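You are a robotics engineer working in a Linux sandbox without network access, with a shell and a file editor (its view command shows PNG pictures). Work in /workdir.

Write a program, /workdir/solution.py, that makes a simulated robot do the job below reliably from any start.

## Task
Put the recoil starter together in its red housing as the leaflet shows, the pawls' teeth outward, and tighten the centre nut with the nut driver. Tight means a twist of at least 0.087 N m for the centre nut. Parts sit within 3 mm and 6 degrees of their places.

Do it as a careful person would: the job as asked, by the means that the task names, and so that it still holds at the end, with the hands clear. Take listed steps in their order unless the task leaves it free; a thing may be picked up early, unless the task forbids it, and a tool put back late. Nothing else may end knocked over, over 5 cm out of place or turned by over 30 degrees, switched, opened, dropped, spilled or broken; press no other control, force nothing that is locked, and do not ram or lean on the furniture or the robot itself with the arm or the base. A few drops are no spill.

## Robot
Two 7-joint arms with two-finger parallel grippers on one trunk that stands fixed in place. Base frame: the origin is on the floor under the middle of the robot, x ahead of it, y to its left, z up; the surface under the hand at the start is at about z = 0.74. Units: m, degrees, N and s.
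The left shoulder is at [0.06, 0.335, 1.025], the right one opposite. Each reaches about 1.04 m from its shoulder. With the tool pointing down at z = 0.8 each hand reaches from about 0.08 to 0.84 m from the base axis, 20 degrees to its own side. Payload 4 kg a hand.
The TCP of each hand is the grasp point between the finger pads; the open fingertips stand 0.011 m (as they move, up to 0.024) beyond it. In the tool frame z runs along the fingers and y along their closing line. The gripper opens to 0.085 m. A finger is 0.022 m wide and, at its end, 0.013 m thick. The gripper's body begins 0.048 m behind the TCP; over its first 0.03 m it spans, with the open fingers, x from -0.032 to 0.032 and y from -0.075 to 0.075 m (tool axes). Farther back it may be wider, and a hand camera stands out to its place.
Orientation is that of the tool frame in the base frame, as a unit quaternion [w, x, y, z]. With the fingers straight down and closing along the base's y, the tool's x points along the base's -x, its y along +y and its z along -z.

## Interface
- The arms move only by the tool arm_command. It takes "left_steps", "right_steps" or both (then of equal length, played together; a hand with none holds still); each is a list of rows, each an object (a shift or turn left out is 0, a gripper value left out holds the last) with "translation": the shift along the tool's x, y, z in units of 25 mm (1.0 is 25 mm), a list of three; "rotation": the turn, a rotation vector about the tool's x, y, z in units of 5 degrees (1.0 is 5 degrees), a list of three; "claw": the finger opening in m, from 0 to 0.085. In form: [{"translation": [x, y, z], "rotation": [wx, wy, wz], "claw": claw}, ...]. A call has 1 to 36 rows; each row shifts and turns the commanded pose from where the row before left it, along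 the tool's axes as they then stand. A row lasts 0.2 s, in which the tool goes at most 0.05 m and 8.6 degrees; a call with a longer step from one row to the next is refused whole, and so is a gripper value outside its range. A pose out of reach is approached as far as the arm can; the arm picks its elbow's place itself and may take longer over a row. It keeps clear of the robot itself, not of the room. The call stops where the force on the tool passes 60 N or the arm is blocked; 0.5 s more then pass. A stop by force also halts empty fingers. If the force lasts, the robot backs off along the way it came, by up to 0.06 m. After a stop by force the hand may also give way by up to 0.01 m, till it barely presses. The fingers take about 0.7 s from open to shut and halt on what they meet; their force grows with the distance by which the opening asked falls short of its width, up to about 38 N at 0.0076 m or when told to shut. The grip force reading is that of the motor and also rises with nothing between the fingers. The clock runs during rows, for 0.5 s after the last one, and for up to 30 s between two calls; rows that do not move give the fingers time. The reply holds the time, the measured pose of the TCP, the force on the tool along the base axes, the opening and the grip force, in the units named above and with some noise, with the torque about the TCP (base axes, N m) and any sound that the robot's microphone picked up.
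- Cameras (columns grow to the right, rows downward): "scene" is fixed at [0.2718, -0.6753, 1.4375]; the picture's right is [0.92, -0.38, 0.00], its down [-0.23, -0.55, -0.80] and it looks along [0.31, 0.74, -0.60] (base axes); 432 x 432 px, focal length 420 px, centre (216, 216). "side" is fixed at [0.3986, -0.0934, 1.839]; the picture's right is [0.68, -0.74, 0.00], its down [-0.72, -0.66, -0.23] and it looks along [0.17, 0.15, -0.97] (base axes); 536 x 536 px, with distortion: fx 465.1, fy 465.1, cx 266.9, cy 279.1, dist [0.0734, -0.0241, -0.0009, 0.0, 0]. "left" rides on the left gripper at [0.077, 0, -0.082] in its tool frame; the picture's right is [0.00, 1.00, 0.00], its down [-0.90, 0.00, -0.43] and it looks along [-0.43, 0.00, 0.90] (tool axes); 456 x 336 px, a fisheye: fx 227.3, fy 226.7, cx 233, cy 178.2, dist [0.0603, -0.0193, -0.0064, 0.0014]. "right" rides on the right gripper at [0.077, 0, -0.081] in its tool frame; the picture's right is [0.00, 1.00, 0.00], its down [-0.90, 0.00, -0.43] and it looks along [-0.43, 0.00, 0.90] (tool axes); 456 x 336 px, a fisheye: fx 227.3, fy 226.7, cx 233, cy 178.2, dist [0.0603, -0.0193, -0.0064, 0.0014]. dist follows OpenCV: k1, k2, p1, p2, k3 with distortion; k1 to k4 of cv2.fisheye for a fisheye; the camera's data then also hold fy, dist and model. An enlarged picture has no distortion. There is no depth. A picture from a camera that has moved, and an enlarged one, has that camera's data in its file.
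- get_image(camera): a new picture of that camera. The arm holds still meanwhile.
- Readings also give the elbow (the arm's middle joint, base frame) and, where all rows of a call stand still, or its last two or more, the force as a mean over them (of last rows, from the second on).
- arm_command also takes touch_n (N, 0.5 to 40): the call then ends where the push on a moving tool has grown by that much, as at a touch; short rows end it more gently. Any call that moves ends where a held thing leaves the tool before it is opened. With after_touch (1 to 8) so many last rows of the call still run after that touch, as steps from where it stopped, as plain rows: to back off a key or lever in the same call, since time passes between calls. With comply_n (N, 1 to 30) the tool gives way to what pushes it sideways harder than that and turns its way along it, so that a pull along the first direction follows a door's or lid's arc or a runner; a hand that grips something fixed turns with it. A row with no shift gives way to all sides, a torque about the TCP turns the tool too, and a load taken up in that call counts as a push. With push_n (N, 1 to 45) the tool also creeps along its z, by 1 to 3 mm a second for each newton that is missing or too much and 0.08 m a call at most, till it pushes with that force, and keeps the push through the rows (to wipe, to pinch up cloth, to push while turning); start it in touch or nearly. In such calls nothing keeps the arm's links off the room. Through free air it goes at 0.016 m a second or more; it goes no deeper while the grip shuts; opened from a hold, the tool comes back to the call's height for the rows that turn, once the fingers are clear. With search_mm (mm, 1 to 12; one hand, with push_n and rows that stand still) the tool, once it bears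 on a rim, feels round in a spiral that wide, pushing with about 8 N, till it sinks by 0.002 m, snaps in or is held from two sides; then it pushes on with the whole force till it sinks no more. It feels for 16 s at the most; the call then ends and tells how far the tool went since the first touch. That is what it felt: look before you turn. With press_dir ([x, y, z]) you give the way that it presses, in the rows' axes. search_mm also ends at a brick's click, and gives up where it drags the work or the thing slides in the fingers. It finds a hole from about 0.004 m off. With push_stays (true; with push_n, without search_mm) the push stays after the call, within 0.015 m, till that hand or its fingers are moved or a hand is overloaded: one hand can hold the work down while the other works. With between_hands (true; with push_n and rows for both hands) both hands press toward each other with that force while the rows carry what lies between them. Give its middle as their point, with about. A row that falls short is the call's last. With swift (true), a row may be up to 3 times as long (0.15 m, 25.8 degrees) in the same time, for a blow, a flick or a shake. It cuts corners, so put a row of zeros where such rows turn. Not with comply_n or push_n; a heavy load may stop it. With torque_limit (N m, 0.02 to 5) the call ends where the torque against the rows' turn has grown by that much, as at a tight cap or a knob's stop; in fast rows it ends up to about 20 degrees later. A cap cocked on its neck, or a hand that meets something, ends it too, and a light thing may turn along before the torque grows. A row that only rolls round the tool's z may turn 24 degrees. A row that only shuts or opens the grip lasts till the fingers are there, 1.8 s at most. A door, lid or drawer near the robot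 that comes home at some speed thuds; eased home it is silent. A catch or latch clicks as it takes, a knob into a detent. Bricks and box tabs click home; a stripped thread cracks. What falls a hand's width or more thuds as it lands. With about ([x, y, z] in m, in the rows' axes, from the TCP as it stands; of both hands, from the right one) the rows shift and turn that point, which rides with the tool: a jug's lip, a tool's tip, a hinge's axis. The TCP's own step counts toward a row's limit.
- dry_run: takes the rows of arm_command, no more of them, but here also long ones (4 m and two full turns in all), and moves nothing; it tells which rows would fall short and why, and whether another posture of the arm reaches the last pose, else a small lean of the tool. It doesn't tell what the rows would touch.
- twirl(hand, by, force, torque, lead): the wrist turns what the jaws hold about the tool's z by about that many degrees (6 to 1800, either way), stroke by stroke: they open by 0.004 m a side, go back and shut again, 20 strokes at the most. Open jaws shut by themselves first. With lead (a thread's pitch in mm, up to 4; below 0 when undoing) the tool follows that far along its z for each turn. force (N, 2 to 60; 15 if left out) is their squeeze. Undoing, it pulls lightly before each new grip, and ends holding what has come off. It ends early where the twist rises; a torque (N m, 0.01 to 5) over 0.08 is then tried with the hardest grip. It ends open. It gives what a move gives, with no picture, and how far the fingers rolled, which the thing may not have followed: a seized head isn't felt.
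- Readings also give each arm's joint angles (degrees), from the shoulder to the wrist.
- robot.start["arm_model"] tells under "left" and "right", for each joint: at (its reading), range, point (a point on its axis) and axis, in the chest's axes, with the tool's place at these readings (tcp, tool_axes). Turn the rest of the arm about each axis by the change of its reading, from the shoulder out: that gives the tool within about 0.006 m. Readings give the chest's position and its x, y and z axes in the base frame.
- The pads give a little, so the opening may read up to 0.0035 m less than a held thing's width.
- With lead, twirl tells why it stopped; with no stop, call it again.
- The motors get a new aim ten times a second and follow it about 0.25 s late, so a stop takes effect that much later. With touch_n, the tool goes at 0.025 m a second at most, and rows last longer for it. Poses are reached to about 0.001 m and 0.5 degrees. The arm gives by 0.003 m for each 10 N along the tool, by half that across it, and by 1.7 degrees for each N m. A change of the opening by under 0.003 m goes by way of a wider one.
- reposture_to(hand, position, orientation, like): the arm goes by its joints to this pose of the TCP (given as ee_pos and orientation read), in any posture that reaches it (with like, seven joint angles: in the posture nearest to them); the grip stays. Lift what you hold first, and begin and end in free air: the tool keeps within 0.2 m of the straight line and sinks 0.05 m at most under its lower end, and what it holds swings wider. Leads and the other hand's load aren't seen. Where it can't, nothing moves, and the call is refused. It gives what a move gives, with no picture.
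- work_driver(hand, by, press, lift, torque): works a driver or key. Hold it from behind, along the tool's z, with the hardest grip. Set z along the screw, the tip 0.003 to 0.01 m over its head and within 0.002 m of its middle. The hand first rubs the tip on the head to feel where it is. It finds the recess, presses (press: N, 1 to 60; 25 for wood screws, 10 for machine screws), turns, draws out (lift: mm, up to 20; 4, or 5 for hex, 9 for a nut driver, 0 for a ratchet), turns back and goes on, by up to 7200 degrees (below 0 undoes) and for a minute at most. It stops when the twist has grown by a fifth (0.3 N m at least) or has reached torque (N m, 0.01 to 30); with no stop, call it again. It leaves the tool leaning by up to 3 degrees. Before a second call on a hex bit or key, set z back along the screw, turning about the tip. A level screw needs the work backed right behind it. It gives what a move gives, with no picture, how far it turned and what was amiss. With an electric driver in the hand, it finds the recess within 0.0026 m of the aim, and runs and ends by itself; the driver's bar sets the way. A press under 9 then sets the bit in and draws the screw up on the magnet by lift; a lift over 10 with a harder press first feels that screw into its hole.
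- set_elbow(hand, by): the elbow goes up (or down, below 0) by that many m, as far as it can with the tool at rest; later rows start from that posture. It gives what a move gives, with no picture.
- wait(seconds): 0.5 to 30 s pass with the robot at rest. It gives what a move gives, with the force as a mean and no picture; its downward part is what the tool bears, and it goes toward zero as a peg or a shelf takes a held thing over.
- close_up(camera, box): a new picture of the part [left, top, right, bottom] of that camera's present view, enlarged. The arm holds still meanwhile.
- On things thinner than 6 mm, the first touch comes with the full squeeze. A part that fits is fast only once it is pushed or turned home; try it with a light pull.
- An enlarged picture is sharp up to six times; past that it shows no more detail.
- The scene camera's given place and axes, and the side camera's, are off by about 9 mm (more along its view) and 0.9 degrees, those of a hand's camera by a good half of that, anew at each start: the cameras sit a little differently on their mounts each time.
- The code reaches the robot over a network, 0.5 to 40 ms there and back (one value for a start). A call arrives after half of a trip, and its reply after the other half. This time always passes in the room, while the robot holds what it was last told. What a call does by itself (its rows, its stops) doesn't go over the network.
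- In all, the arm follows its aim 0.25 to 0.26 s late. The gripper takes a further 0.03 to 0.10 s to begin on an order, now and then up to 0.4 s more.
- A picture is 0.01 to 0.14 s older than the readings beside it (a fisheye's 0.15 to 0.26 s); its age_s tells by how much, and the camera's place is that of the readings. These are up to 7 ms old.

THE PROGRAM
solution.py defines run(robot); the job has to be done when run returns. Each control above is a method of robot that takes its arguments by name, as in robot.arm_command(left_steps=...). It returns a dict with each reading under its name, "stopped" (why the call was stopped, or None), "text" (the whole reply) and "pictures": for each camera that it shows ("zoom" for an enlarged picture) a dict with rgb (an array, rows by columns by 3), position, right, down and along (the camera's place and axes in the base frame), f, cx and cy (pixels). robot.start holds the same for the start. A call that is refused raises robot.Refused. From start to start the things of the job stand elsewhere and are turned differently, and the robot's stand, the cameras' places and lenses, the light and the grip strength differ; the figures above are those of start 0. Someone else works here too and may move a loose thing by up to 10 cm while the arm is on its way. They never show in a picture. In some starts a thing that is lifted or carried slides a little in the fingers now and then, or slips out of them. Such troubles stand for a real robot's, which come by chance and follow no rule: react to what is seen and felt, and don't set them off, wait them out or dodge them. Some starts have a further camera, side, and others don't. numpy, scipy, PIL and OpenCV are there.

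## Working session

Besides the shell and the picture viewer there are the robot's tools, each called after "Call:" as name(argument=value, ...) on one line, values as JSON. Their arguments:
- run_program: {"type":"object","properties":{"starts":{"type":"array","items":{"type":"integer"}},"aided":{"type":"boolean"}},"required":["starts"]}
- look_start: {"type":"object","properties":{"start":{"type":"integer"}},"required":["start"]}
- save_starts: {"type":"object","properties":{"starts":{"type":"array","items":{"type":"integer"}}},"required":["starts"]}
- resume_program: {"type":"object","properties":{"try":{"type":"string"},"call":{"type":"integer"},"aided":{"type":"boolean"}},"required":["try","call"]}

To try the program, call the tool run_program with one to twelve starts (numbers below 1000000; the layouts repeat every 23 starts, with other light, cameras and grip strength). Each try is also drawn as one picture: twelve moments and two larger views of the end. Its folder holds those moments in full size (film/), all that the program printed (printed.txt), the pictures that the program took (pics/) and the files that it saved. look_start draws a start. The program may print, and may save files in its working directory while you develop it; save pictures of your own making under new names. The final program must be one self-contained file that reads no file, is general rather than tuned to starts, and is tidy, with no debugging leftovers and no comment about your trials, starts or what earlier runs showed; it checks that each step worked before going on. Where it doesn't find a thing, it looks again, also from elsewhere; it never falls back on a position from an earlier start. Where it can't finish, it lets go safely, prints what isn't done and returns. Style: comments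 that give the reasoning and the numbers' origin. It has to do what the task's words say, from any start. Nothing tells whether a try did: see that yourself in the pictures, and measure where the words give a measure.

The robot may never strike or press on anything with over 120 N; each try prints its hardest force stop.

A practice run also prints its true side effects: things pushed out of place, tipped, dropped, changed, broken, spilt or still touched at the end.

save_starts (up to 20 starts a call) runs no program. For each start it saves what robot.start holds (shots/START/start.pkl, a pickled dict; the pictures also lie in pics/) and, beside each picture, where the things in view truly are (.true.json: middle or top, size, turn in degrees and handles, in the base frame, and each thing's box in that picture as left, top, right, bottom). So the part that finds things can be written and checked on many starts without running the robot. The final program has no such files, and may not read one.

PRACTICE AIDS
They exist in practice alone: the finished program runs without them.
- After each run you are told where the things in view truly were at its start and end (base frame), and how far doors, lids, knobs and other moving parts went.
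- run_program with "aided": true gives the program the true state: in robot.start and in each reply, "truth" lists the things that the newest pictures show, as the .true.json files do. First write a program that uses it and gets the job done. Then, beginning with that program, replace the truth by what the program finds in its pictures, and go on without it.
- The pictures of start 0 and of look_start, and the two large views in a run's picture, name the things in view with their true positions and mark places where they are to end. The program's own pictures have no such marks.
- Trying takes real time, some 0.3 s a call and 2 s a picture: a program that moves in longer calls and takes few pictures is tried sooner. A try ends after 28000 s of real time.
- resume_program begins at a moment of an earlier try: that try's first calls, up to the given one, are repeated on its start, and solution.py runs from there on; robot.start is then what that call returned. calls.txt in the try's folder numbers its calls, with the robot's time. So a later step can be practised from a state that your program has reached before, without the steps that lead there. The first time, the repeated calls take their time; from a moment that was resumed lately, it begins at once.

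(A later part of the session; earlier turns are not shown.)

```bash
cd /workdir && wc -l src/*.py dev/*.py && cat src/a_head.py src/b_shapes.py
```

```text
   103 src/a_head.py
   281 src/b_shapes.py
   250 src/c_view.py
   231 src/d_hand.py
   171 src/e_bench.py
   131 src/f_plan.py
   336 src/g_job.py
    15 src/h_driver.py
    58 dev/cal0.py
    35 dev/cal1.py
    17 dev/chk.py
    26 dev/col.py
    54 dev/collect.py
    38 dev/data.py
    57 dev/dims.py
    19 dev/drv.py
    48 dev/harness.py
    31 dev/loc.py
    13 dev/m2.py
    15 dev/m3.py
    20 dev/m4.py
    58 dev/meas.py
    19 dev/mk.py
    18 dev/mont.py
    39 dev/pl.py
    11 dev/pw.py
     9 dev/r1.py
    17 dev/r2.py
    58 dev/r3.py
  1518 dev/sol.py
    18 dev/sv.py
    69 dev/x0.py
  3783 total
"""Assembles the recoil starter as its leaflet shows and tightens the centre nut.

1. Both hand cameras are calibrated on the housing's vent slots, which also places the housing.
2. The table is surveyed, and whatever lies in the housing is taken out.
3. In the leaflet's order each part is measured, stood upright if need be, picked up, measured again in
   the fingers, fitted by touch and then looked at in its seat.
4. The nut is started by hand. One hand passes the nut driver to the other, which tightens the nut, and
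   the driver goes back the way it came.

Lengths are in metres and angles in degrees; poses are 4 x 4 matrices in the base frame. The sizes of the
parts and of the gripper were measured in calibrated close-ups.
"""
import itertools
import math

import cv2
import numpy as np
from scipy.optimize import least_squares
from scipy.spatial import cKDTree
from scipy.spatial.transform import Rotation

MM = 0.001
X, Y, Z = np.eye(3)
DOWN = np.diag([-1.0, 1.0, -1.0])     # fingers down, closing along y, camera on the robot's side


class Trouble(Exception):
    """A step has failed in a way that a fresh look and another try may mend."""


class GiveUp(Exception):
    """The job cannot be finished."""


# ---------------------------------------------------------------------------------------------- geometry

def unit(v):
    return v / (np.linalg.norm(v, axis=-1, keepdims=True) + 1e-12)


def turn(axis, degrees):
    return Rotation.from_rotvec(unit(np.asarray(axis, float)) * math.radians(degrees)).as_matrix()


def swing(a, b):
    """The shortest rotation that takes direction a to direction b."""
    axis = np.cross(a, b)
    if np.linalg.norm(axis) < 1e-9:
        axis = np.cross(a, X if abs(a[0]) < 0.9 else Y)
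    return turn(axis, angle(a, b))


def angle(a, b):
    return math.degrees(math.atan2(np.linalg.norm(np.cross(a, b)), np.dot(a, b)))


def heading(v):
    return math.degrees(math.atan2(v[1], v[0]))


def wrap(degrees, period=360.0):
    return (degrees + period / 2) % period - period / 2


def rotvec(R):
    return Rotation.from_matrix(R).as_rotvec(degrees=True)


def frame(R=np.eye(3), p=(0, 0, 0)):
    T = np.eye(4)
    T[:3, :3], T[:3, 3] = R, p
    return T


def level(p, yaw=0.0):
    return frame(turn(Z, yaw), p)


def inv(T):
    return frame(T[:3, :3].T, -T[:3, :3].T @ T[:3, 3])


def apply(T, points):
    return np.asarray(points) @ T[:3, :3].T + T[:3, 3]


def shifted(T, by):
    return frame(T[:3, :3], T[:3, 3] + by)


def turned(T, R, about):
    return frame(R @ T[:3, :3], about + R @ (T[:3, 3] - about))


def blend(A, B, s):
    R = Rotation.from_rotvec(s * rotvec(B[:3, :3] @ A[:3, :3].T), degrees=True).as_matrix()
    return frame(R @ A[:3, :3], A[:3, 3] + s * (B[:3, 3] - A[:3, 3]))


def flat_distance(a, b):
    return math.hypot(a[0] - b[0], a[1] - b[1])


# ------------------------------------------------------------------------------------------------ shapes
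# Shapes are given in millimetres, with the origin under their middle and z up as assembled.

class Lathe:
    """A body of revolution about z, from (z, radius) pairs and the radius of its bore."""

    def __init__(self, profile, bore=0.0):
        self.z, self.r = np.array(profile, float).T * MM
        self.bore = bore * MM

    def distance(self, P):
        rho, z = np.hypot(P[..., 0], P[..., 1]), P[..., 2]
        d = np.maximum(rho - np.interp(z, self.z, self.r), np.maximum(self.z[0] - z, z - self.z[-1]))
        return np.maximum(d, self.bore - rho) if self.bore else d

    def outline(self, eye, spacing):
        """Points and directions of the two lines along which a ray from the eye grazes the side."""
        n = max(2, round((self.z[-1] - self.z[0]) / spacing))
        z = self.z[0] + (np.arange(n) + 0.5) / n * (self.z[-1] - self.z[0])
        r = np.interp(z, self.z, self.r)
        slope = (np.interp(z + 0.1 * MM, self.z, self.r) - r) / (0.1 * MM)
        cosine = (r + slope * (eye[2] - z)) / (math.hypot(eye[0], eye[1]) + 1e-9)
        z, r, slope, cosine = (np.tile(v[np.abs(cosine) < 0.95], 2) for v in (z, r, slope, cosine))
        a = math.atan2(eye[1], eye[0]) + np.arccos(cosine) * np.repeat([1, -1], len(z) // 2)
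        return (np.c_[r * np.cos(a), r * np.sin(a), z],
                unit(np.c_[slope * np.cos(a), slope * np.sin(a), np.ones(len(z))]))

    def skin(self):
        heights = np.linspace(self.z[0], self.z[-1], 2 + int((self.z[-1] - self.z[0]) / (4 * MM)))
        rings = [(np.interp(z, self.z, self.r), z) for z in heights]
        if self.bore:
            rings.append((self.bore, self.z[-1]))
        return np.vstack([sample(ring(r / MM, z / MM), 3 * MM)[0] for r, z in rings])


class Prism:
    """An upright prism on a convex polygon whose corners run anticlockwise."""

    def __init__(self, polygon, bottom, top):
        self.polygon, self.bottom, self.top = np.array(polygon, float), bottom, top
        side = np.roll(self.polygon, -1, 0) - self.polygon
        self.normals = unit(np.c_[side[:, 1], -side[:, 0]])
        self.offsets = (self.normals * self.polygon).sum(1) * MM

    def distance(self, P):
        side = (P[..., :2] @ self.normals.T - self.offsets).max(-1)
        return np.maximum(side, np.maximum(self.bottom * MM - P[..., 2], P[..., 2] - self.top * MM))

    def edges(self):
        return ([loop(self.polygon, self.bottom), loop(self.polygon, self.top)]
                + [[(x, y, self.bottom), (x, y, self.top)] for x, y in self.polygon])

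    def corners(self):
        return np.vstack([loop(self.polygon, self.bottom)[1:], loop(self.polygon, self.top)[1:]]) * MM

    def skin(self):
        return np.vstack([self.corners()] + [sample(edge, 3 * MM)[0] for edge in self.edges()])


def rectangle(length, width, x=0.0, y=0.0, yaw=0.0):
    corners = np.array([(-1, -1), (1, -1), (1, 1), (-1, 1)]) * (length / 2, width / 2) + (x, y)
    return corners @ turn(Z, yaw)[:2, :2].T


def regular(radius, sides):
    a = np.arange(sides) * 2 * math.pi / sides
    return radius * np.c_[np.cos(a), np.sin(a)]


def loop(polygon, z):
    return np.array([(x, y, z) for x, y in [*polygon, polygon[0]]], float)


def ring(radius, z):
    return loop(regular(radius, 72), z)


def sample(line, spacing):
    """Evenly spaced points on a polyline, and its direction at each."""
    line = np.array(line, float) * MM
    step = np.diff(line, axis=0)
    ends = np.r_[0, np.cumsum(np.linalg.norm(step, axis=1))]
    n = max(round(ends[-1] / spacing), 12 if len(line) > 12 else 1)
    s = (np.arange(n) + 0.5) / n * ends[-1]
    i = np.searchsorted(ends, s) - 1
    return line[i] + unit(step[i]) * (s - ends[i])[:, None], unit(step[i])


class Rest:
    """A way in which a part can lie.

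    down is the part's own direction that then points down, and period the yaw after which it looks the same
    (0 if it is round). A part that lies wrongly is next turned onto another side; it may be let go short of
    that by some degrees, as it topples the rest of the way."""

    def __init__(self, down, period=0, onto=None, short=0):
        self.down, self.period, self.onto, self.short = unit(np.array(down, float)), period, onto, short

    def rotations(self, step):
        return [turn(Z, yaw) @ swing(self.down, -Z) for yaw in np.arange(0, max(self.period, 1), step)]


class Pinch:
    """A direction in which the fingers can close on a part, and the part's width that way.

    patch lies midway between the two faces that the pads meet, and ledge is the height of any wider portion
    under the pads. A rough pinch will do to move a part, but not to fit it."""

    def __init__(self, axis, width, xs, ys, zs, ledge=0, rough=False):
        self.axis, self.width, self.ledge, self.rough = axis, width * MM, ledge * MM, rough
        self.patch = np.array(list(itertools.product(xs, ys, zs)), float) * MM


def diameters(width, bottom, top, angles=range(0, 180, 10), **options):
    return [Pinch(turn(Z, a) @ X, width, [0], [0], np.linspace(bottom, top, 8), **options) for a in angles]


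class Shape:
    """A rigid body: solids for hiding and collisions, and the edges that show in a picture."""

    def __init__(self, name, solids, edges, spacing, rests=(Rest(-Z),), pinches=()):
        self.name, self.solids, self.spacing, self.rests, self.pinches = name, solids, spacing * MM, rests, pinches
        self.points, self.directions = map(np.vstack, zip(*(sample(e, self.spacing) for e in edges)))
        self.skin = np.vstack([solid.skin() for solid in solids])
        self.middle = (self.skin.min(0) + self.skin.max(0)) / 2
        self.radius = np.linalg.norm(self.skin - self.middle, axis=1).max()
        self.height = self.skin[:, 2].max()

    def distance(self, P):
        """Roughly the distance of points from the body, negative inside it."""
        return np.min([solid.distance(P) for solid in self.solids], axis=0)

    def hides(self, P, eye, steps):
        """Whether the body stands between points and the eye, all in its own frame."""
        path = P[:, None] + unit(eye - P)[:, None] * steps[:, None]
        return (self.distance(path) < -0.1 * MM).any(1)

    def seen(self, T, eye, blockers=()):
        """The edge points and their directions that an eye sees with the body at T."""
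        own_eye = apply(inv(T), eye)
        parts = [(self.points, self.directions)]
        parts += [s.outline(own_eye, self.spacing) for s in self.solids if isinstance(s, Lathe)]
        P, D = map(np.vstack, zip(*parts))
        keep = ~self.hides(P, own_eye, np.geomspace(0.4 * MM, 2 * self.radius, 14))
        P, D = apply(T, P[keep]), D[keep] @ T[:3, :3].T
        for shape, pose in blockers:
            keep = ~shape.hides(apply(inv(pose), P), apply(inv(pose), eye), np.arange(2, 90, 2) * MM)
            P, D = P[keep], D[keep]
        return P, D

    def centre(self, T):
        return apply(T, self.middle)

    def lowest(self, T):
        return apply(T, self.skin)[:, 2].min()

    def resting(self, R, point, floor):
        """The pose with rotation R that has its middle over a point and stands on a floor."""
        T = frame(R, np.asarray(point) - R @ self.middle)
        return shifted(T, Z * (floor - self.lowest(T)))


def tube(name, radius, bore, height, spacing, coils=(), **options):
    circles = [(radius, 0), (radius, height), (bore, 0), (bore, height)] + [(radius, z) for z in coils]
    return Shape(name, [Lathe([(0, radius), (height, radius)], bore)], [ring(*c) for c in circles], spacing, **options)


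# The sizes are those of the edges as they show; the edges are bevelled by about 0.3 mm.
CASSETTE = tube('spring cassette', 29, 7.7, 12, 3, pinches=diameters(58, 6, 12))
BLUE_WASHER = tube('blue washer', 16.9, 7.7, 4.9, 2, pinches=diameters(33.8, 1.5, 4.9))
STEEL_WASHER = tube('steel washer', 10.7, 3.35, 1.9, 1.5, pinches=diameters(21.4, 0, 1.9))
SPRING = tube('friction spring', 10.1, 8, 12, 1.5, coils=[6], rests=[Rest(-Z), Rest(Y, 180, onto=-Z, short=25)],
              pinches=[*diameters(20.2, 2, 10), Pinch(Z, 12, [-8, 0, 8], [-4, 0, 4], [6], rough=True)])
PLATE = Shape('guide plate', [Lathe([(0, 33.7), (2.3, 33.7)], 3.5), Lathe([(2.3, 13.7), (12, 13.7)], 3.5)],
              [ring(33.7, 0), ring(33.7, 2.3), ring(13.7, 2.3), ring(13.7, 12), ring(3.5, 12)], 3,
              pinches=diameters(27.4, 5.5, 12, ledge=2.3))

NUT_BODY = Prism(regular(5.6, 6), 0, 4.7)       # M6: 10 mm across the flats, corners on x
NUT = Shape('centre nut', [NUT_BODY], NUT_BODY.edges() + [ring(3.45, 0), ring(3.45, 4.7)], 0.9,
            rests=[Rest(-Z, 60), Rest(Y, 180, onto=-Z, short=30)],
            pinches=[*diameters(9.8, 0, 4.7, (30, 90, 150)), *diameters(11.2, 0, 4.7, rough=True),
                     Pinch(Z, 4.7, [-3, 3], [-3, 0, 3], [2.35], rough=True)])

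POCKET_X, POCKET_DEPTH = 27, 5.5                # the pockets lie on the reel's x axis
REEL_BLOCK = Prism(rectangle(79.8, 47.6), 16, 29.8)
REEL = Shape('rope reel', [Lathe([(0, 69.8), (16, 69.8)], 7.7), REEL_BLOCK],
             [ring(69.8, 0), ring(69.8, 16), ring(7.7, 29.8), *REEL_BLOCK.edges(),
              *(loop(rectangle(11.6, 25.5, x), 29.8) for x in (POCKET_X, -POCKET_X))], 3, rests=[Rest(-Z, 180)],
             pinches=[Pinch(Y, 47.6, [-8, 0, 8], [0], [20, 24, 28], ledge=16)])

# The pawl is a bar along y, rounded at -y. Its tooth points along x and is flush with the bar's top.
# It stays upright only if it is set down squarely, but topples safely onto its broad back.
PAWL_BAR = Prism([(4.8, 11.9), (-4.8, 11.9), (-4.8, -9.4), (-4.1, -11.2), (-2.3, -11.9), (2.3, -11.9), (4.1, -11.2),
                  (4.8, -9.4)], 0, 14.9)
PAWL_TOOTH = Prism([(4, 11.9), (4, -2.7), (4.8, -2.7), (14.7, 11.9)], 6.8, 14.9)
PAWL = Shape('pawl', [PAWL_BAR, PAWL_TOOTH],
             [loop(PAWL_BAR.polygon, 0), loop([*PAWL_BAR.polygon[1:], *PAWL_TOOTH.polygon[2:]], 14.9),
              [(4.8, 11.9, 0), (4.8, 11.9, 6.8), (14.7, 11.9, 6.8), (4.8, -2.7, 6.8)],
              [(14.7, 11.9, 6.8), (14.7, 11.9, 14.9)], [(-4.8, 11.9, 0), (-4.8, 11.9, 14.9)]], 1.5,
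             rests=[Rest(-Z, 360), Rest(-X, 360, onto=-Z, short=6), Rest(Z, 360, onto=-X, short=25),
                    Rest(Y, 360, onto=-X, short=30), Rest(-Y, 360, onto=-X, short=30),
                    Rest((0.91, -0.41, 0), 360, onto=Y, short=28), Rest((0.57, 0, -0.82), 360, onto=-Z, short=0)],
             pinches=[Pinch(Y, 23.8, [-2, 0, 2], [0], range(1, 15)),
                      Pinch(Z, 14.9, [-4, 0, 4], range(-10, 11, 2), [7.45], rough=True),
                      Pinch(X, 9.6, [0], [-9, -7.5, -6], range(2, 15, 2), rough=True),
                      *(Pinch(turn(Z, -a) @ X, 19.5 * math.cos(math.radians(a)), [-4.8, 14.7], [11.9], range(8, 15),
                              rough=True) for a in (4, 14, 22))])        # from the corner to the tooth's tip

# The driver's origin is the mouth of its socket; z runs to the end of the handle, which is 34 mm wide and
# 30 mm high as it lies. It rests on the socket and the handle, so its axis rises by 2.5 degrees.
DRIVER = Shape('nut driver', [Lathe([(0, 6.8), (22, 6.8), (28, 3.1), (125, 3.1)]),
                              Lathe([(125, 8), (127, 11.5), (132, 13.2), (146, 12.3), (160, 15), (175, 16.5),
                                     (215, 16.8), (222, 16), (227, 13), (230, 7)])],
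               [ring(6.8, 0), ring(8, 125), ring(9, 229.5)], 2.5, rests=[Rest((1, 0, -0.044), 360)])

# Heights on the housing count from the table top, and one ear points along -x.
FLOOR, POST_TOP, STUD_TOP = 16, 72, 96
SLOT_RADIUS, SLOT_HEIGHT = 56 * MM, 16 * MM   # 18 dark slots, the first at 10 degrees
BOARD = Prism(rectangle(199, 229), 0, 12)
EARS = [Prism(rectangle(17, 18, 90, 0, a), 12, 42) for a in (60, 180, 300)]
HOUSING = Shape('housing', [BOARD, *EARS, Lathe([(12, 82), (FLOOR, 82)]), Lathe([(FLOOR, 82), (42, 82)], 79.5),
                            Lathe([(FLOOR, 7), (70, 7), (POST_TOP, 5.4)]), Lathe([(POST_TOP, 3), (STUD_TOP, 3)])],
                [*(edge for solid in (BOARD, *EARS) for edge in solid.edges()),
                 *(loop(rectangle(27.5, 5, 56, 0, a), FLOOR) for a in range(10, 360, 20)),
                 *(ring(*circle) for circle in ((82, 12), (82, 42), (79.5, 42), (79.5, FLOOR), (7, FLOOR), (7, 70)))], 4)
SCREWS = np.vstack([loop(rectangle(177, 206), 12)[1:], loop(regular(93, 6)[1::2], 42)[1:]]) * MM

# The holder is a board with two ribs along y, on which the washers lie, and a peg.
HOLDER_BOARD = Prism(rectangle(200, 180), 0, 16)
HOLDER_RIBS = [Prism(rectangle(8, 36, -60, 50), 16, 24), Prism(rectangle(8, 36, 0, 50), 16, 24),
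               Prism(regular(6, 8) + (60, 50), 16, 24)]
HOLDER = Shape('holder', [HOLDER_BOARD, *HOLDER_RIBS],
               HOLDER_BOARD.edges() + [loop(rib.polygon, z) for rib in HOLDER_RIBS for z in (16, 24)], 4,
               rests=[Rest(-Z, 360)])

# The leaflet is an A3 sheet that rises along x from its lower edge, which is the y axis.
LEAFLET_SLOPE = 60
LEAFLET_SHEET = Prism(rectangle(297, 420, 148.5), -150, 0)
LEAFLET = Shape('leaflet', [LEAFLET_SHEET], [[(60, -210, 0), (0, -210, 0), (0, 210, 0), (60, 210, 0)]], 5)


def tip_length(opening):
    """How far the fingertips stand beyond the TCP; they swing on an arc as they open."""
    return float(np.interp(opening, [0, 0.022, 0.034, 0.045, 0.058, 0.07, 0.085],
                           [0.0241, 0.024, 0.023, 0.0217, 0.0191, 0.0161, 0.0108]))


def gripper_boxes(width, play=0.0):
    """The gripper as boxes in the tool frame (rows of x0, x1, y0, y1, z0, z1), the eight of the fingers first.

    They take in the room that each finger needs to open by play."""
    y, out, tip = width / 2 / MM, (width / 2 + play) / MM, tip_length(width) / MM
    finger = [(-11, 11, y, out + 7.5, tip - 5, tip), (-11, 11, y, out + 13.5, tip - 42, tip - 5),
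              (-19, 19, y, out + 33, tip - 62, tip - 42), (-20, 20, y, 76, -95, tip - 58)]
    mirrored = [(x0, x1, -y1, -y0, z0, z1) for x0, x1, y0, y1, z0, z1 in finger]
    body = [(-32, 32, -45, 45, -100, -46.5), (-46, 46, -46, 46, -330, -100), (-63, -38, -18, 18, -122, -83),
            (40, 100, -17, 17, -125, -81), (40, 82, -52, 52, -172, -140)]
    return np.array(finger + mirrored + body) * MM


class Fingers:
    """The two fingers at some opening, as something that hides edges from the hand's camera."""

    def __init__(self, opening):
        self.boxes = gripper_boxes(opening)[[0, 1, 2, 4, 5, 6]] + np.tile([-0.7 * MM, 0.7 * MM], 3)

    def distance(self, P):
        return box_distance(P, self.boxes)

    hides = Shape.hides


def box_corners(boxes):
    return boxes[:, list(itertools.product((0, 1), (2, 3), (4, 5)))].reshape(-1, 3)


def box_distance(P, boxes):
    beyond = np.maximum(boxes[:, 0::2] - P[..., None, :], P[..., None, :] - boxes[:, 1::2])
    return (np.linalg.norm(np.maximum(beyond, 0), axis=-1) + np.minimum(beyond.max(-1), 0)).min(-1)
```

```bash
cd /workdir && cat src/c_view.py src/d_hand.py
```

```text
# ------------------------------------------------------------------------------------------------ vision

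class View:
    """A picture with its lens and the camera's pose (x right, y down, z along the view)."""

    def __init__(self, picture, pose):
        self.rgb = np.asarray(picture['rgb'])[..., :3]
        self.focal = np.array([picture['f'], picture.get('fy', picture['f'])], float)
        self.principal = np.array([picture['cx'], picture['cy']], float)
        self.fisheye = picture['dist'] if picture.get('model') == 'fisheye' else None
        self.pose, self.eye = pose, pose[:3, 3]
        self.fields = {}

    def _bend(self, theta):
        return theta * (1 + sum(k * theta ** (2 * i + 2) for i, k in enumerate(self.fisheye)))

    def project(self, P):
        v = (np.asarray(P) - self.eye) @ self.pose[:3, :3]
        if self.fisheye is None:
            return self.principal + self.focal * v[..., :2] / np.maximum(v[..., 2:], 1e-3)
        rho = np.linalg.norm(v[..., :2], axis=-1, keepdims=True) + 1e-12
        return self.principal + self.focal * v[..., :2] / rho * self._bend(np.arctan2(rho, v[..., 2:]))

    def ray(self, uv):
        v = (np.asarray(uv, float) - self.principal) / self.focal
        if self.fisheye is not None:
            rho = np.linalg.norm(v, axis=-1, keepdims=True) + 1e-12
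            theta = np.linspace(0, 1.4, 200)
            v = v / rho * np.tan(np.interp(rho, self._bend(theta), theta))
        return unit(np.concatenate([v, np.ones_like(v[..., :1])], -1) @ self.pose[:3, :3].T)

    def on_level(self, uv, z):
        ray = self.ray(uv)
        return self.eye + ray * (z - self.eye[2]) / np.minimum(ray[..., 2:], -0.05)

    def inside(self, uv, margin=2):
        return ((uv >= margin) & (uv < np.array(self.rgb.shape[1::-1]) - 1 - margin)).all(-1)

    def scale(self, point):
        """Pixels per metre at a point."""
        return self.focal[0] / max(np.dot(point - self.eye, self.pose[:3, 2]), 0.02)

    def plan(self, centre, half, pixel):
        """The picture as it falls on the level square round a point, and each pixel's place there."""
        g = np.arange(-half, half, pixel)
        P = np.dstack([*np.meshgrid(centre[0] + g, centre[1] + g), np.full((len(g), len(g)), centre[2])])
        smooth = cv2.GaussianBlur(self.rgb, (0, 0), 0.4 * pixel * self.scale(centre))
        return lookup(smooth, self.project(P)), P

    def field(self, blur):
        blur = round(max(blur, 0.8) * 4) / 4
        if blur not in self.fields:
            self.fields[blur] = edge_field(self.rgb, blur)
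        return self.fields[blur]

    def edges(self, shape, T, blockers=()):
        """A shape's visible edge points, with their pixels and their normals in the picture."""
        P, D = shape.seen(T, self.eye, blockers)
        uv = self.project(P)
        along = self.project(P + 0.1 * MM * D) - uv
        return P, uv, unit(np.c_[along[:, 1], -along[:, 0]])


LYING = [2 * MM, 2 * MM, 0.02 * MM, 0.03, 0.03, 5]        # the slack of a thing that lies on a known level
FAINT_EDGE = 0.02       # the table's brush marks and the cameras' grain stay below this step per blur radius


def lookup(image, uv):
    uv = np.asarray(uv, np.float32)
    return cv2.remap(image, uv[..., 0], uv[..., 1], cv2.INTER_LINEAR)


def tones(rgb, blur):
    """The smoothed picture on a logarithmic scale, on which an edge's step hardly depends on the light."""
    return cv2.GaussianBlur(np.log(rgb.astype(np.float32) + 25), (0, 0), blur)


def edge_field(rgb, blur):
    """Edge directions as doubled-angle vectors: about 1 long on a clear edge and 0 on a plain surface."""
    smooth = tones(rgb, 0.8 * blur)
    gx, gy = (cv2.Sobel(smooth, cv2.CV_32F, i, 1 - i, scale=blur / 8) for i in (1, 0))
    xx, xy, yy = (cv2.GaussianBlur((a * b).mean(2), (0, 0), 0.6 * blur) for a, b in ((gx, gx), (gx, gy), (gy, gy)))
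    return np.dstack([xx - yy, 2 * xy]) / (xx + yy + FAINT_EDGE ** 2)[..., None]


def doubled(normals):
    return np.c_[normals[:, 0] ** 2 - normals[:, 1] ** 2, 2 * normals[:, 0] * normals[:, 1]]


def agreement(shape, T, views, blockers=(), tolerance=0.3 * MM):
    """How well the pictures' edges follow a shape's: 0 for chance, 1 for a clear edge all along."""
    scores = []
    for view in views:
        _, uv, normals = view.edges(shape, T, blockers)
        keep = view.inside(uv)
        if keep.sum() < 8:
            scores.append(0.0)
            continue
        field = view.field(tolerance * view.scale(shape.centre(T)))
        scores.append((lookup(field, uv[None, keep])[0] * doubled(normals[keep])).sum(1).mean())
    return float(np.mean(scores))


def novelty(shape, T, view, known, tolerance):
    """Like agreement, but it does not count edges that run along known ones (their pixels and normals)."""
    _, uv, normals = view.edges(shape, T)
    scale = view.scale(shape.centre(T))
    scores = (lookup(view.field(tolerance * scale), uv[None])[0] * doubled(normals)).sum(1)
    near = (np.abs(known[0] - uv.mean(0)) < 1.5 * shape.radius * scale).all(1)
    apart, across = (uv[:, None] - known[0][near]) / scale, known[1][near]
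    explained = ((np.abs((apart * across).sum(2)) < tolerance + 0.8 * MM) & (np.abs(normals @ across.T) > 0.8)
                 & (np.linalg.norm(apart, axis=2) < tolerance + 2.5 * MM)).any(1)
    return float((scores * view.inside(uv) * np.where(explained, 0.25, 1)).mean())


def search(shape, poses, view, reach, tolerance, blockers=()):
    """Slides the edges of each pose over the picture, level and up to reach to every side.

    Returns a map of the agreement for each pose, and the shift that each cell of the maps stands for."""
    outlines = [view.edges(shape, T, blockers) for T in poses]
    points = np.vstack([P for P, _, _ in outlines] + [poses[0][:3, 3]])
    height = np.median(points[:, 2])
    centre = view.on_level(view.project(points.mean(0)), height)
    pixel = tolerance / 1.5
    spots = [(view.on_level(uv, height) - centre)[:, :2] / pixel for _, uv, _ in outlines]
    size, n = int(np.abs(np.vstack(spots)).max(initial=0)) + 2, round(reach / pixel)
    image, places = view.plan(centre, (size + n + 0.25) * pixel, pixel)
    field = edge_field(image, 1.5) * view.inside(view.project(places), 2 + 3 * tolerance * view.scale(centre))[..., None]
    maps, field = [], cv2.split(field.astype(np.float32))
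    for (_, uv, normals), spot in zip(outlines, spots):
        along = (view.on_level(uv + normals[:, ::-1] * (1, -1), height) - centre)[:, :2] / pixel - spot
        template = np.zeros((2 * size + 1, 2 * size + 1, 2), np.float32)
        u, v = np.round(spot + size).astype(int).T
        np.add.at(template, (v, u), -doubled(unit(along)) / max(len(uv), 20))
        maps.append(sum(cv2.matchTemplate(f, t, cv2.TM_CCORR) for f, t in zip(field, cv2.split(template))))
    return np.array(maps), places[size:-size, size:-size] - centre


def fit(shape, T, views, slack, reach=1.5 * MM, blockers=(), axes=np.eye(3)):
    """Refines a pose until the shape's edges lie on the pictures' edges.

    slack tells how far the pose may be off along (metres) and about (degrees) each of the axes."""
    stiffness = 1 / np.r_[slack[:3], np.radians(slack[3:])] ** 2
    moved = np.zeros(6)
    images = [tones(view.rgb, max(0.8, 0.15 * MM * view.scale(shape.centre(T)))) for view in views]
    for width in np.geomspace(reach, 0.35 * MM, 7):
        centre = shape.centre(T)
        rows, misses, weights = [], [], []
        for view, image in zip(views, images):
            P, uv, normals = view.edges(shape, T, blockers)
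            keep = view.inside(uv, 4)
            if keep.sum() < 4:
                continue
            P, uv, normals = P[keep], uv[keep], normals[keep]
            span = max(width * view.scale(centre), 1.5)
            offsets = np.arange(-round(4 * span) - 2, round(4 * span) + 3) / 2
            across = uv[:, None] + offsets[:, None] * normals[:, None]
            sideways = 1.5 * normals[:, None, ::-1] * (1, -1)
            profile = sum(lookup(image, across + k * sideways) for k in (-1, 0, 1)) / 3
            step = np.linalg.norm(profile[:, 4:] - profile[:, :-4], axis=2)
            offsets = offsets[2:-2]
            # Of the steps along each normal, the clear and near one is taken.
            crest = (step >= np.roll(step, 1, 1)) & (step >= np.roll(step, -1, 1))
            merit = crest * step / (step + 0.15) * np.exp(-0.5 * (offsets / span) ** 2)
            pick = merit[:, 1:-1].argmax(1) + 1
            left, top, right = (step[np.arange(len(P)), pick + k] for k in (-1, 0, 1))
            found = offsets[pick] + np.clip(0.25 * (right - left) / np.maximum(2 * top - left - right, 1e-6), -.25, .25)
            slope = np.stack([((view.project(P + MM * a) - uv) * normals).sum(1) / MM for a in np.eye(3)], 1)
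            size = np.linalg.norm(slope, axis=1)
            rows.append(np.c_[slope @ axes, np.cross(P - centre, slope) @ axes] / size[:, None])
            misses.append(found / size)
            weights.append(merit.any(1) * top / (top + 0.08))
        if not rows:
            break
        J, miss, weight = np.vstack(rows), np.concatenate(misses), np.concatenate(weights)
        change = np.zeros(6)
        for _ in range(4):      # an edge is taken to be good to 0.5 mm, as neighbouring points err together
            w = weight / (1 + ((miss - J @ change) / (0.6 * width)) ** 2) / (0.5 * MM) ** 2
            change = np.linalg.solve((J.T * w) @ J + np.diag(stiffness), (J.T * w) @ miss - stiffness * moved)
        moved += change
        T = shifted(turned(T, Rotation.from_rotvec(axes @ change[3:]).as_matrix(), centre), axes @ change[:3])
    return T


def refine(shape, T, views, reach, twist, blockers=()):
    """Refines the pose of a thing whose height is known, and which may be off by reach and by twist degrees."""
    step = math.degrees(1.5 * MM / shape.radius)
    poses = [turned(T, turn(Z, k * step), shape.centre(T)) for k in range(-int(twist / step), int(twist / step) + 1)]
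    searches = [search(shape, poses, view, reach, 0.9 * MM, blockers) for view in views]
    shifts = searches[0][1]
    total = sum(maps for maps, _ in searches) - 0.05 * np.linalg.norm(shifts, axis=2) / reach
    k, i, j = np.unravel_index(total.argmax(), total.shape)
    return fit(shape, shifted(poses[k], shifts[i, j]), views, LYING, blockers=blockers)


def locate(shape, views, guess, floor, reach=20 * MM, blockers=()):
    """Finds how a part lies near a guess, from pictures taken from two sides. Returns (agreement, pose)."""
    step = math.degrees(2.4 * MM / shape.radius)        # its far corners are then within about 1 mm
    poses = [shape.resting(R, guess, floor) for rest in shape.rests for R in rest.rotations(min(step, 12))]
    centres = np.array([shape.centre(T) for T in poses])
    scores, spots = 0, []
    for view in views:
        maps, shifts = search(shape, poses, view, reach, 0.7 * MM, blockers)
        maps = (maps - 0.05 * np.linalg.norm(shifts, axis=2) / reach).reshape(len(poses), -1)      # of twins, the nearer
        scores = scores + maps.max(1)
        spots.append(view.project(centres + shifts.reshape(-1, 3)[maps.argmax(1)]))
    results = []
    for i in np.argsort(-scores)[:4]:
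        T = shifted(poses[i], triangulate(views, [uv[i] for uv in spots]) - centres[i])
        if abs(T[2, 3] - poses[i][2, 3]) < 40 * MM:
            T = fit(shape, T, views, [3 * MM] * 3 + [3, 3, 10], blockers=blockers)
            results.append((agreement(shape, T, views, blockers), T))
    return max(results, key=lambda result: result[0], default=(0.0, poses[0]))


def triangulate(views, pixels):
    A, b = np.zeros((3, 3)), np.zeros(3)
    for view, uv in zip(views, pixels):
        ray = view.ray(uv)
        across = np.eye(3) - np.outer(ray, ray)
        A, b = A + across, b + across @ view.eye
    return np.linalg.lstsq(A, b, rcond=None)[0]


def channels(rgb):
    return cv2.split(cv2.GaussianBlur(rgb.astype(np.float32), (0, 0), 0.8))


def is_red(rgb):
    r, g, b = channels(rgb)
    return (r - g > 0.28 * r + 4) & (b > g - 0.07 * r)


def is_warm(rgb):
    """Orange, also where glare has paled it to the colour of wood."""
    r, g, b = channels(rgb)
    return (r - b > 0.27 * r) & (r - g > 0.1 * r) & (g > b)


def blobs(mask):
    """The connected patches of a mask, largest first."""
    count, labels, stats, _ = cv2.connectedComponentsWithStats(mask.astype(np.uint8), connectivity=4)
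    order = sorted(range(1, count), key=lambda i: -stats[i, cv2.CC_STAT_AREA])
    return [labels == i for i in order[:40] if stats[i, cv2.CC_STAT_AREA] > 8]


def pixels(mask):
    return np.argwhere(mask)[:, ::-1].astype(float)


# ------------------------------------------------------------------------------------------------- hands

WRIST_TO_TCP = 0.31
UPPER_ARM, FOREARM = 0.421, 0.314
ARM_REACH = 0.727       # shoulder to wrist, leaving the elbow bent by some 17 degrees
# A hand's roll counts from where its camera faces the shoulder and grows as the camera swings inward.
# The last joint ends near 0 and 350, so all work keeps to this range and never crosses its ends.
ROLL_RANGE = (10, 325)
POSTURE = [0, 20, -30, 85, 10, 80, 140]      # joint angles with the elbow up and the wrist unwound
ROW_SHIFT, ROW_TURN = 0.04, 8.0
STILL_ROWS = 3          # a picture matches the readings only once the arm has stood for this long


class Link:
    """The robot and its latest readings."""

    def __init__(self, robot):
        self.robot, self.readings = robot, robot.start

    def call(self, control, **arguments):
        try:
            reply = getattr(self.robot, control)(**arguments)
        except self.robot.Refused as refusal:
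            raise Trouble(f'{control} was refused: {refusal}') from None
        if 'left_ee_pos' in reply:
            self.readings = reply
        return reply


def camera_axes(picture):
    u, _, v = np.linalg.svd(np.array([picture['right'], picture['down'], picture['along']], float).T)
    return u @ v


class Hand:
    def __init__(self, link, side):
        start = link.readings
        self.link, self.side, self.sign = link, side, 1 if side == 'left' else -1
        self.shoulder = np.array(start['chest position']) + start['arm_model'][side]['point'][1]
        self.aim = self.pose                    # the commanded pose, from which the rows count
        self.grip = None                        # how it holds a part, while it does
        self.lens = start['pictures'][side]
        axes = camera_axes(self.lens)
        self.camera_turn = self.aim[:3, :3].T @ axes
        # The camera's true pose, relative to the TCP and the reported camera axes. Calibration corrects it.
        self.mount = frame(p=axes.T @ (self.lens['position'] - self.aim[:3, 3]))

    @property
    def pose(self):
        w, x, y, z = self.link.readings[self.side + '_orientation']
        return frame(Rotation.from_quat([x, y, z, w]).as_matrix(), self.link.readings[self.side + '_ee_pos'])

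    @property
    def opening(self):
        return self.link.readings[self.side + '_grip_width']

    @property
    def force(self):
        readings = self.link.readings
        return np.array(readings.get(self.side + '_mean force', readings[self.side + '_contact_force']))

    # ---- what the arm can do

    def outward(self, point):
        return unit((point - self.shoulder) * (1, 1, 0))

    def bearing(self, T):
        return heading(T[:3, 3] - WRIST_TO_TCP * T[:3, 2] - self.shoulder)

    def roll(self, T):
        upright = swing(T[:3, 2], -Z) @ T[:3, :3]
        return (self.sign * (heading(-upright[:, 0]) - self.bearing(T)) + 15) % 360 - 15

    def orientation(self, point, roll, lean=0.0):
        """The tool's axes for working at a point, with the fingers leaning away from the shoulder."""
        out = self.outward(point)
        return turn(np.cross(out, Z), lean) @ turn(Z, heading(out) + self.sign * roll) @ DOWN

    def reaches(self, T):
        arm = T[:3, 3] - WRIST_TO_TCP * T[:3, 2] - self.shoulder
        length = np.linalg.norm(arm)
        if not 0.3 < length < ARM_REACH or not ROLL_RANGE[0] <= self.roll(T) <= ROLL_RANGE[1]:
            return False
        dip = math.acos((FOREARM ** 2 + length ** 2 - UPPER_ARM ** 2) / (2 * FOREARM * length))
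        forearm = turn(np.cross(Z, arm), 0.6 * math.degrees(dip)) @ arm      # the elbow is up and somewhat out
        return angle(forearm, T[:3, 2]) < 108       # the wrist bends by 117 degrees at most

    # ---- moving

    def path(self, start, end, shift=ROW_SHIFT, turn_by=ROW_TURN):
        """Poses from start to end that roll the way round which the last joint allows."""
        yaws = [self.bearing(T) + self.sign * self.roll(T) for T in (start, end)]
        leans = [frame(swing(-Z, T[:3, 2]), T[:3, 3]) for T in (start, end)]
        turning = abs(yaws[1] - yaws[0]) + np.linalg.norm(rotvec(leans[0][:3, :3].T @ leans[1][:3, :3]))
        n = max(1, math.ceil(np.linalg.norm(end[:3, 3] - start[:3, 3]) / shift), math.ceil(turning / turn_by))
        return [blend(*leans, s) @ frame(turn(Z, yaws[0] + s * (yaws[1] - yaws[0])) @ DOWN)
                for s in np.arange(1, n + 1) / n]

    def rows(self, waypoints, shift=ROW_SHIFT, turn_by=ROW_TURN):
        poses = [self.aim]
        for waypoint in waypoints:
            if np.abs(waypoint - poses[-1]).max() > 1e-6 or waypoint is waypoints[-1]:
                poses += self.path(poses[-1], waypoint, shift, turn_by)
        steps = [inv(a) @ b for a, b in zip(poses, poses[1:])]
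        return [{'translation': (step[:3, 3] / 0.025).tolist(), 'rotation': (rotvec(step[:3, :3]) / 5).tolist()}
                for step in steps]

    def can_move(self, *waypoints):
        rows = self.rows(waypoints, shift=0.2, turn_by=40)
        return 'fall short' not in self.link.call('dry_run', **{self.side + '_steps': rows})['text']

    def command(self, rows, **options):
        return self.link.call('arm_command', **{self.side + '_steps': rows}, **options)

    def move(self, *waypoints, opening=None, still=0, shift=ROW_SHIFT, touch=None):
        """Goes through the waypoints. With touch (N) it tells whether a touch ended the move early."""
        rows = self.rows(waypoints, shift) + [{} for _ in range(still)]
        if opening is not None:
            rows[0]['claw'] = float(np.clip(opening, 0, 0.085))
        for i in range(0, len(rows), 36):
            stopped = self.command(rows[i:i + 36], **({'touch_n': touch} if touch else {}))['stopped']
            if stopped:
                self.aim = self.pose
                if touch and 'as much as was asked' in stopped:
                    return True
                raise Trouble(f'the {self.side} hand {stopped}')
        if np.linalg.norm(self.pose[:3, 3] - waypoints[-1][:3, 3]) > 8 * MM:
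            self.aim = self.pose
            raise Trouble(f'the {self.side} hand fell short')
        # The readings scatter by 0.5 mm round the commanded pose; a part of the difference is real drift.
        self.aim = blend(waypoints[-1], self.pose, 0.3)
        return False

    def nudge(self, by, touch=None, shift=4 * MM):
        """A short straight move. Counted from the measured pose, it takes out the joints' backlash."""
        return self.move(shifted(self.aim, by), touch=touch, shift=shift)

    def unwind(self, T):
        """Goes to a pose in free air by the joints, and so into the usual posture."""
        x, y, z, w = Rotation.from_matrix(T[:3, :3]).as_quat().tolist()
        self.link.call('reposture_to', hand=self.side, position=T[:3, 3].tolist(), orientation=[w, x, y, z], like=POSTURE)
        self.aim = self.pose

    def set_opening(self, opening):
        self.command([{'claw': float(np.clip(opening, 0, 0.085))}])

    # ---- looking

    def camera(self, T):
        return frame(T[:3, :3] @ self.camera_turn, T[:3, 3]) @ self.mount

    def viewpoint(self, point, distance, roll, aside=0.0, slant=18.0, lean=0):
        """A pose that shows a point slant degrees off the tool's axis, where the fingers don't cover it."""
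        eye = self.camera(np.eye(4))[:3, 3]
        sight = unit(np.array([-math.tan(math.radians(slant)), math.tan(math.radians(aside)), 1]))
        for leaning, rolled in itertools.product(range(lean, 50, 3), (roll, roll + 10, roll + 20)):
            R = self.orientation(point, rolled, leaning)
            T = frame(R, point - R @ (eye + distance * sight))
            if self.reaches(T):
                return T
        return None

    def look(self, point, radius=None):
        """A picture from the hand's camera: all of it, or enlarged to some radius round a point."""
        if radius is None:
            picture = self.link.call('get_image', camera=self.side)['pictures'][self.side]
        else:
            wide = View(self.lens, self.camera(self.pose))
            size = np.array(wide.rgb.shape[1::-1])
            half = wide.focal[0] * math.atan(radius / np.linalg.norm(point - wide.eye))
            half = float(np.clip(half, size[0] / 12, size[1] / 2))      # sharp up to six times
            middle = np.clip(wide.project(point), half, size - half)
            box = [round(v) for v in (*(middle - half), *(middle + half))]
            picture = self.link.call('close_up', camera=self.side, box=box)['pictures']['zoom']
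        reported = frame(camera_axes(picture), self.pose[:3, 3])
        view = View(picture, reported @ self.mount)
        view.reported, view.target, view.radius = reported, point, radius
        return view


def slot_pixels(view, middle):
    """Where a view shows the middles of the housing's slots, their angles round the post, and its foot."""
    image, places = view.plan(middle, 0.1, 0.4 * MM)
    r, g, _ = channels(image)
    around = cv2.morphologyEx(r - g, cv2.MORPH_CLOSE, np.ones((23, 23), np.uint8))
    centres = []
    for blob in blobs((r - g < 0.5 * around) & (around > 12)):
        width, length = np.sqrt(12 * np.abs(np.linalg.eigvalsh(np.cov(places[blob][:, :2].T))))
        if 3.5 * MM < width < 7 * MM and 25 * MM < length < 31 * MM:        # a whole slot is 5 x 28 mm
            centres.append(places[blob].mean(0))
    if len(centres) < 9:
        return None
    centres = np.array(centres)
    circle = least_squares(lambda c: np.linalg.norm(centres[:, :2] - c[:2], axis=1) - c[2],
                           [*middle[:2], SLOT_RADIUS], loss='soft_l1', f_scale=MM, x_scale=MM)
    centres = centres[np.abs(circle.fun) < 1.5 * MM]
    if len(centres) < 9 or abs(circle.x[2] - SLOT_RADIUS) > 6 * MM:
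        return None
    spokes = centres[:, :2] - circle.x[:2]
    return view.project(centres), np.arctan2(spokes[:, 1], spokes[:, 0]), np.r_[circle.x[:2], middle[2]]


def calibrate(sightings):
    """Fits the hands' camera mounts and the slot circle to (hand, view, pixels, angles, foot) sightings.

    Returns the circle's middle, the heading of one slot, and the typical miss in pixels."""
    hands = list(dict.fromkeys(hand for hand, *_ in sightings))
    phase = np.angle(np.exp(18j * np.concatenate([s[3] for s in sightings])).mean()) / 18
    pitch = math.radians(20)

    def mount(hand, x):
        change = x[4 + 6 * hands.index(hand):][:6]
        return hand.mount @ frame(Rotation.from_rotvec(change[3:]).as_matrix(), change[:3])

    def misses(x):
        result = []
        for hand, view, uv, angles, _ in sightings:
            a = np.round((angles - phase) / pitch) * pitch + x[3]
            view.pose = view.reported @ mount(hand, x)
            view.eye = view.pose[:3, 3]
            result.append(view.project(x[:3] + SLOT_RADIUS * np.c_[np.cos(a), np.sin(a), 0 * a]) - uv)
        return np.concatenate(result).ravel()

    start = np.r_[np.mean([s[4] for s in sightings], axis=0), phase, np.zeros(6 * len(hands))]
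    best = least_squares(misses, start, loss='soft_l1', f_scale=0.3, x_scale=MM).x
    miss = np.median(np.abs(misses(best)))
    for hand in hands:
        hand.mount = mount(hand, best)
    return best[:3], math.degrees(best[3]), miss
```

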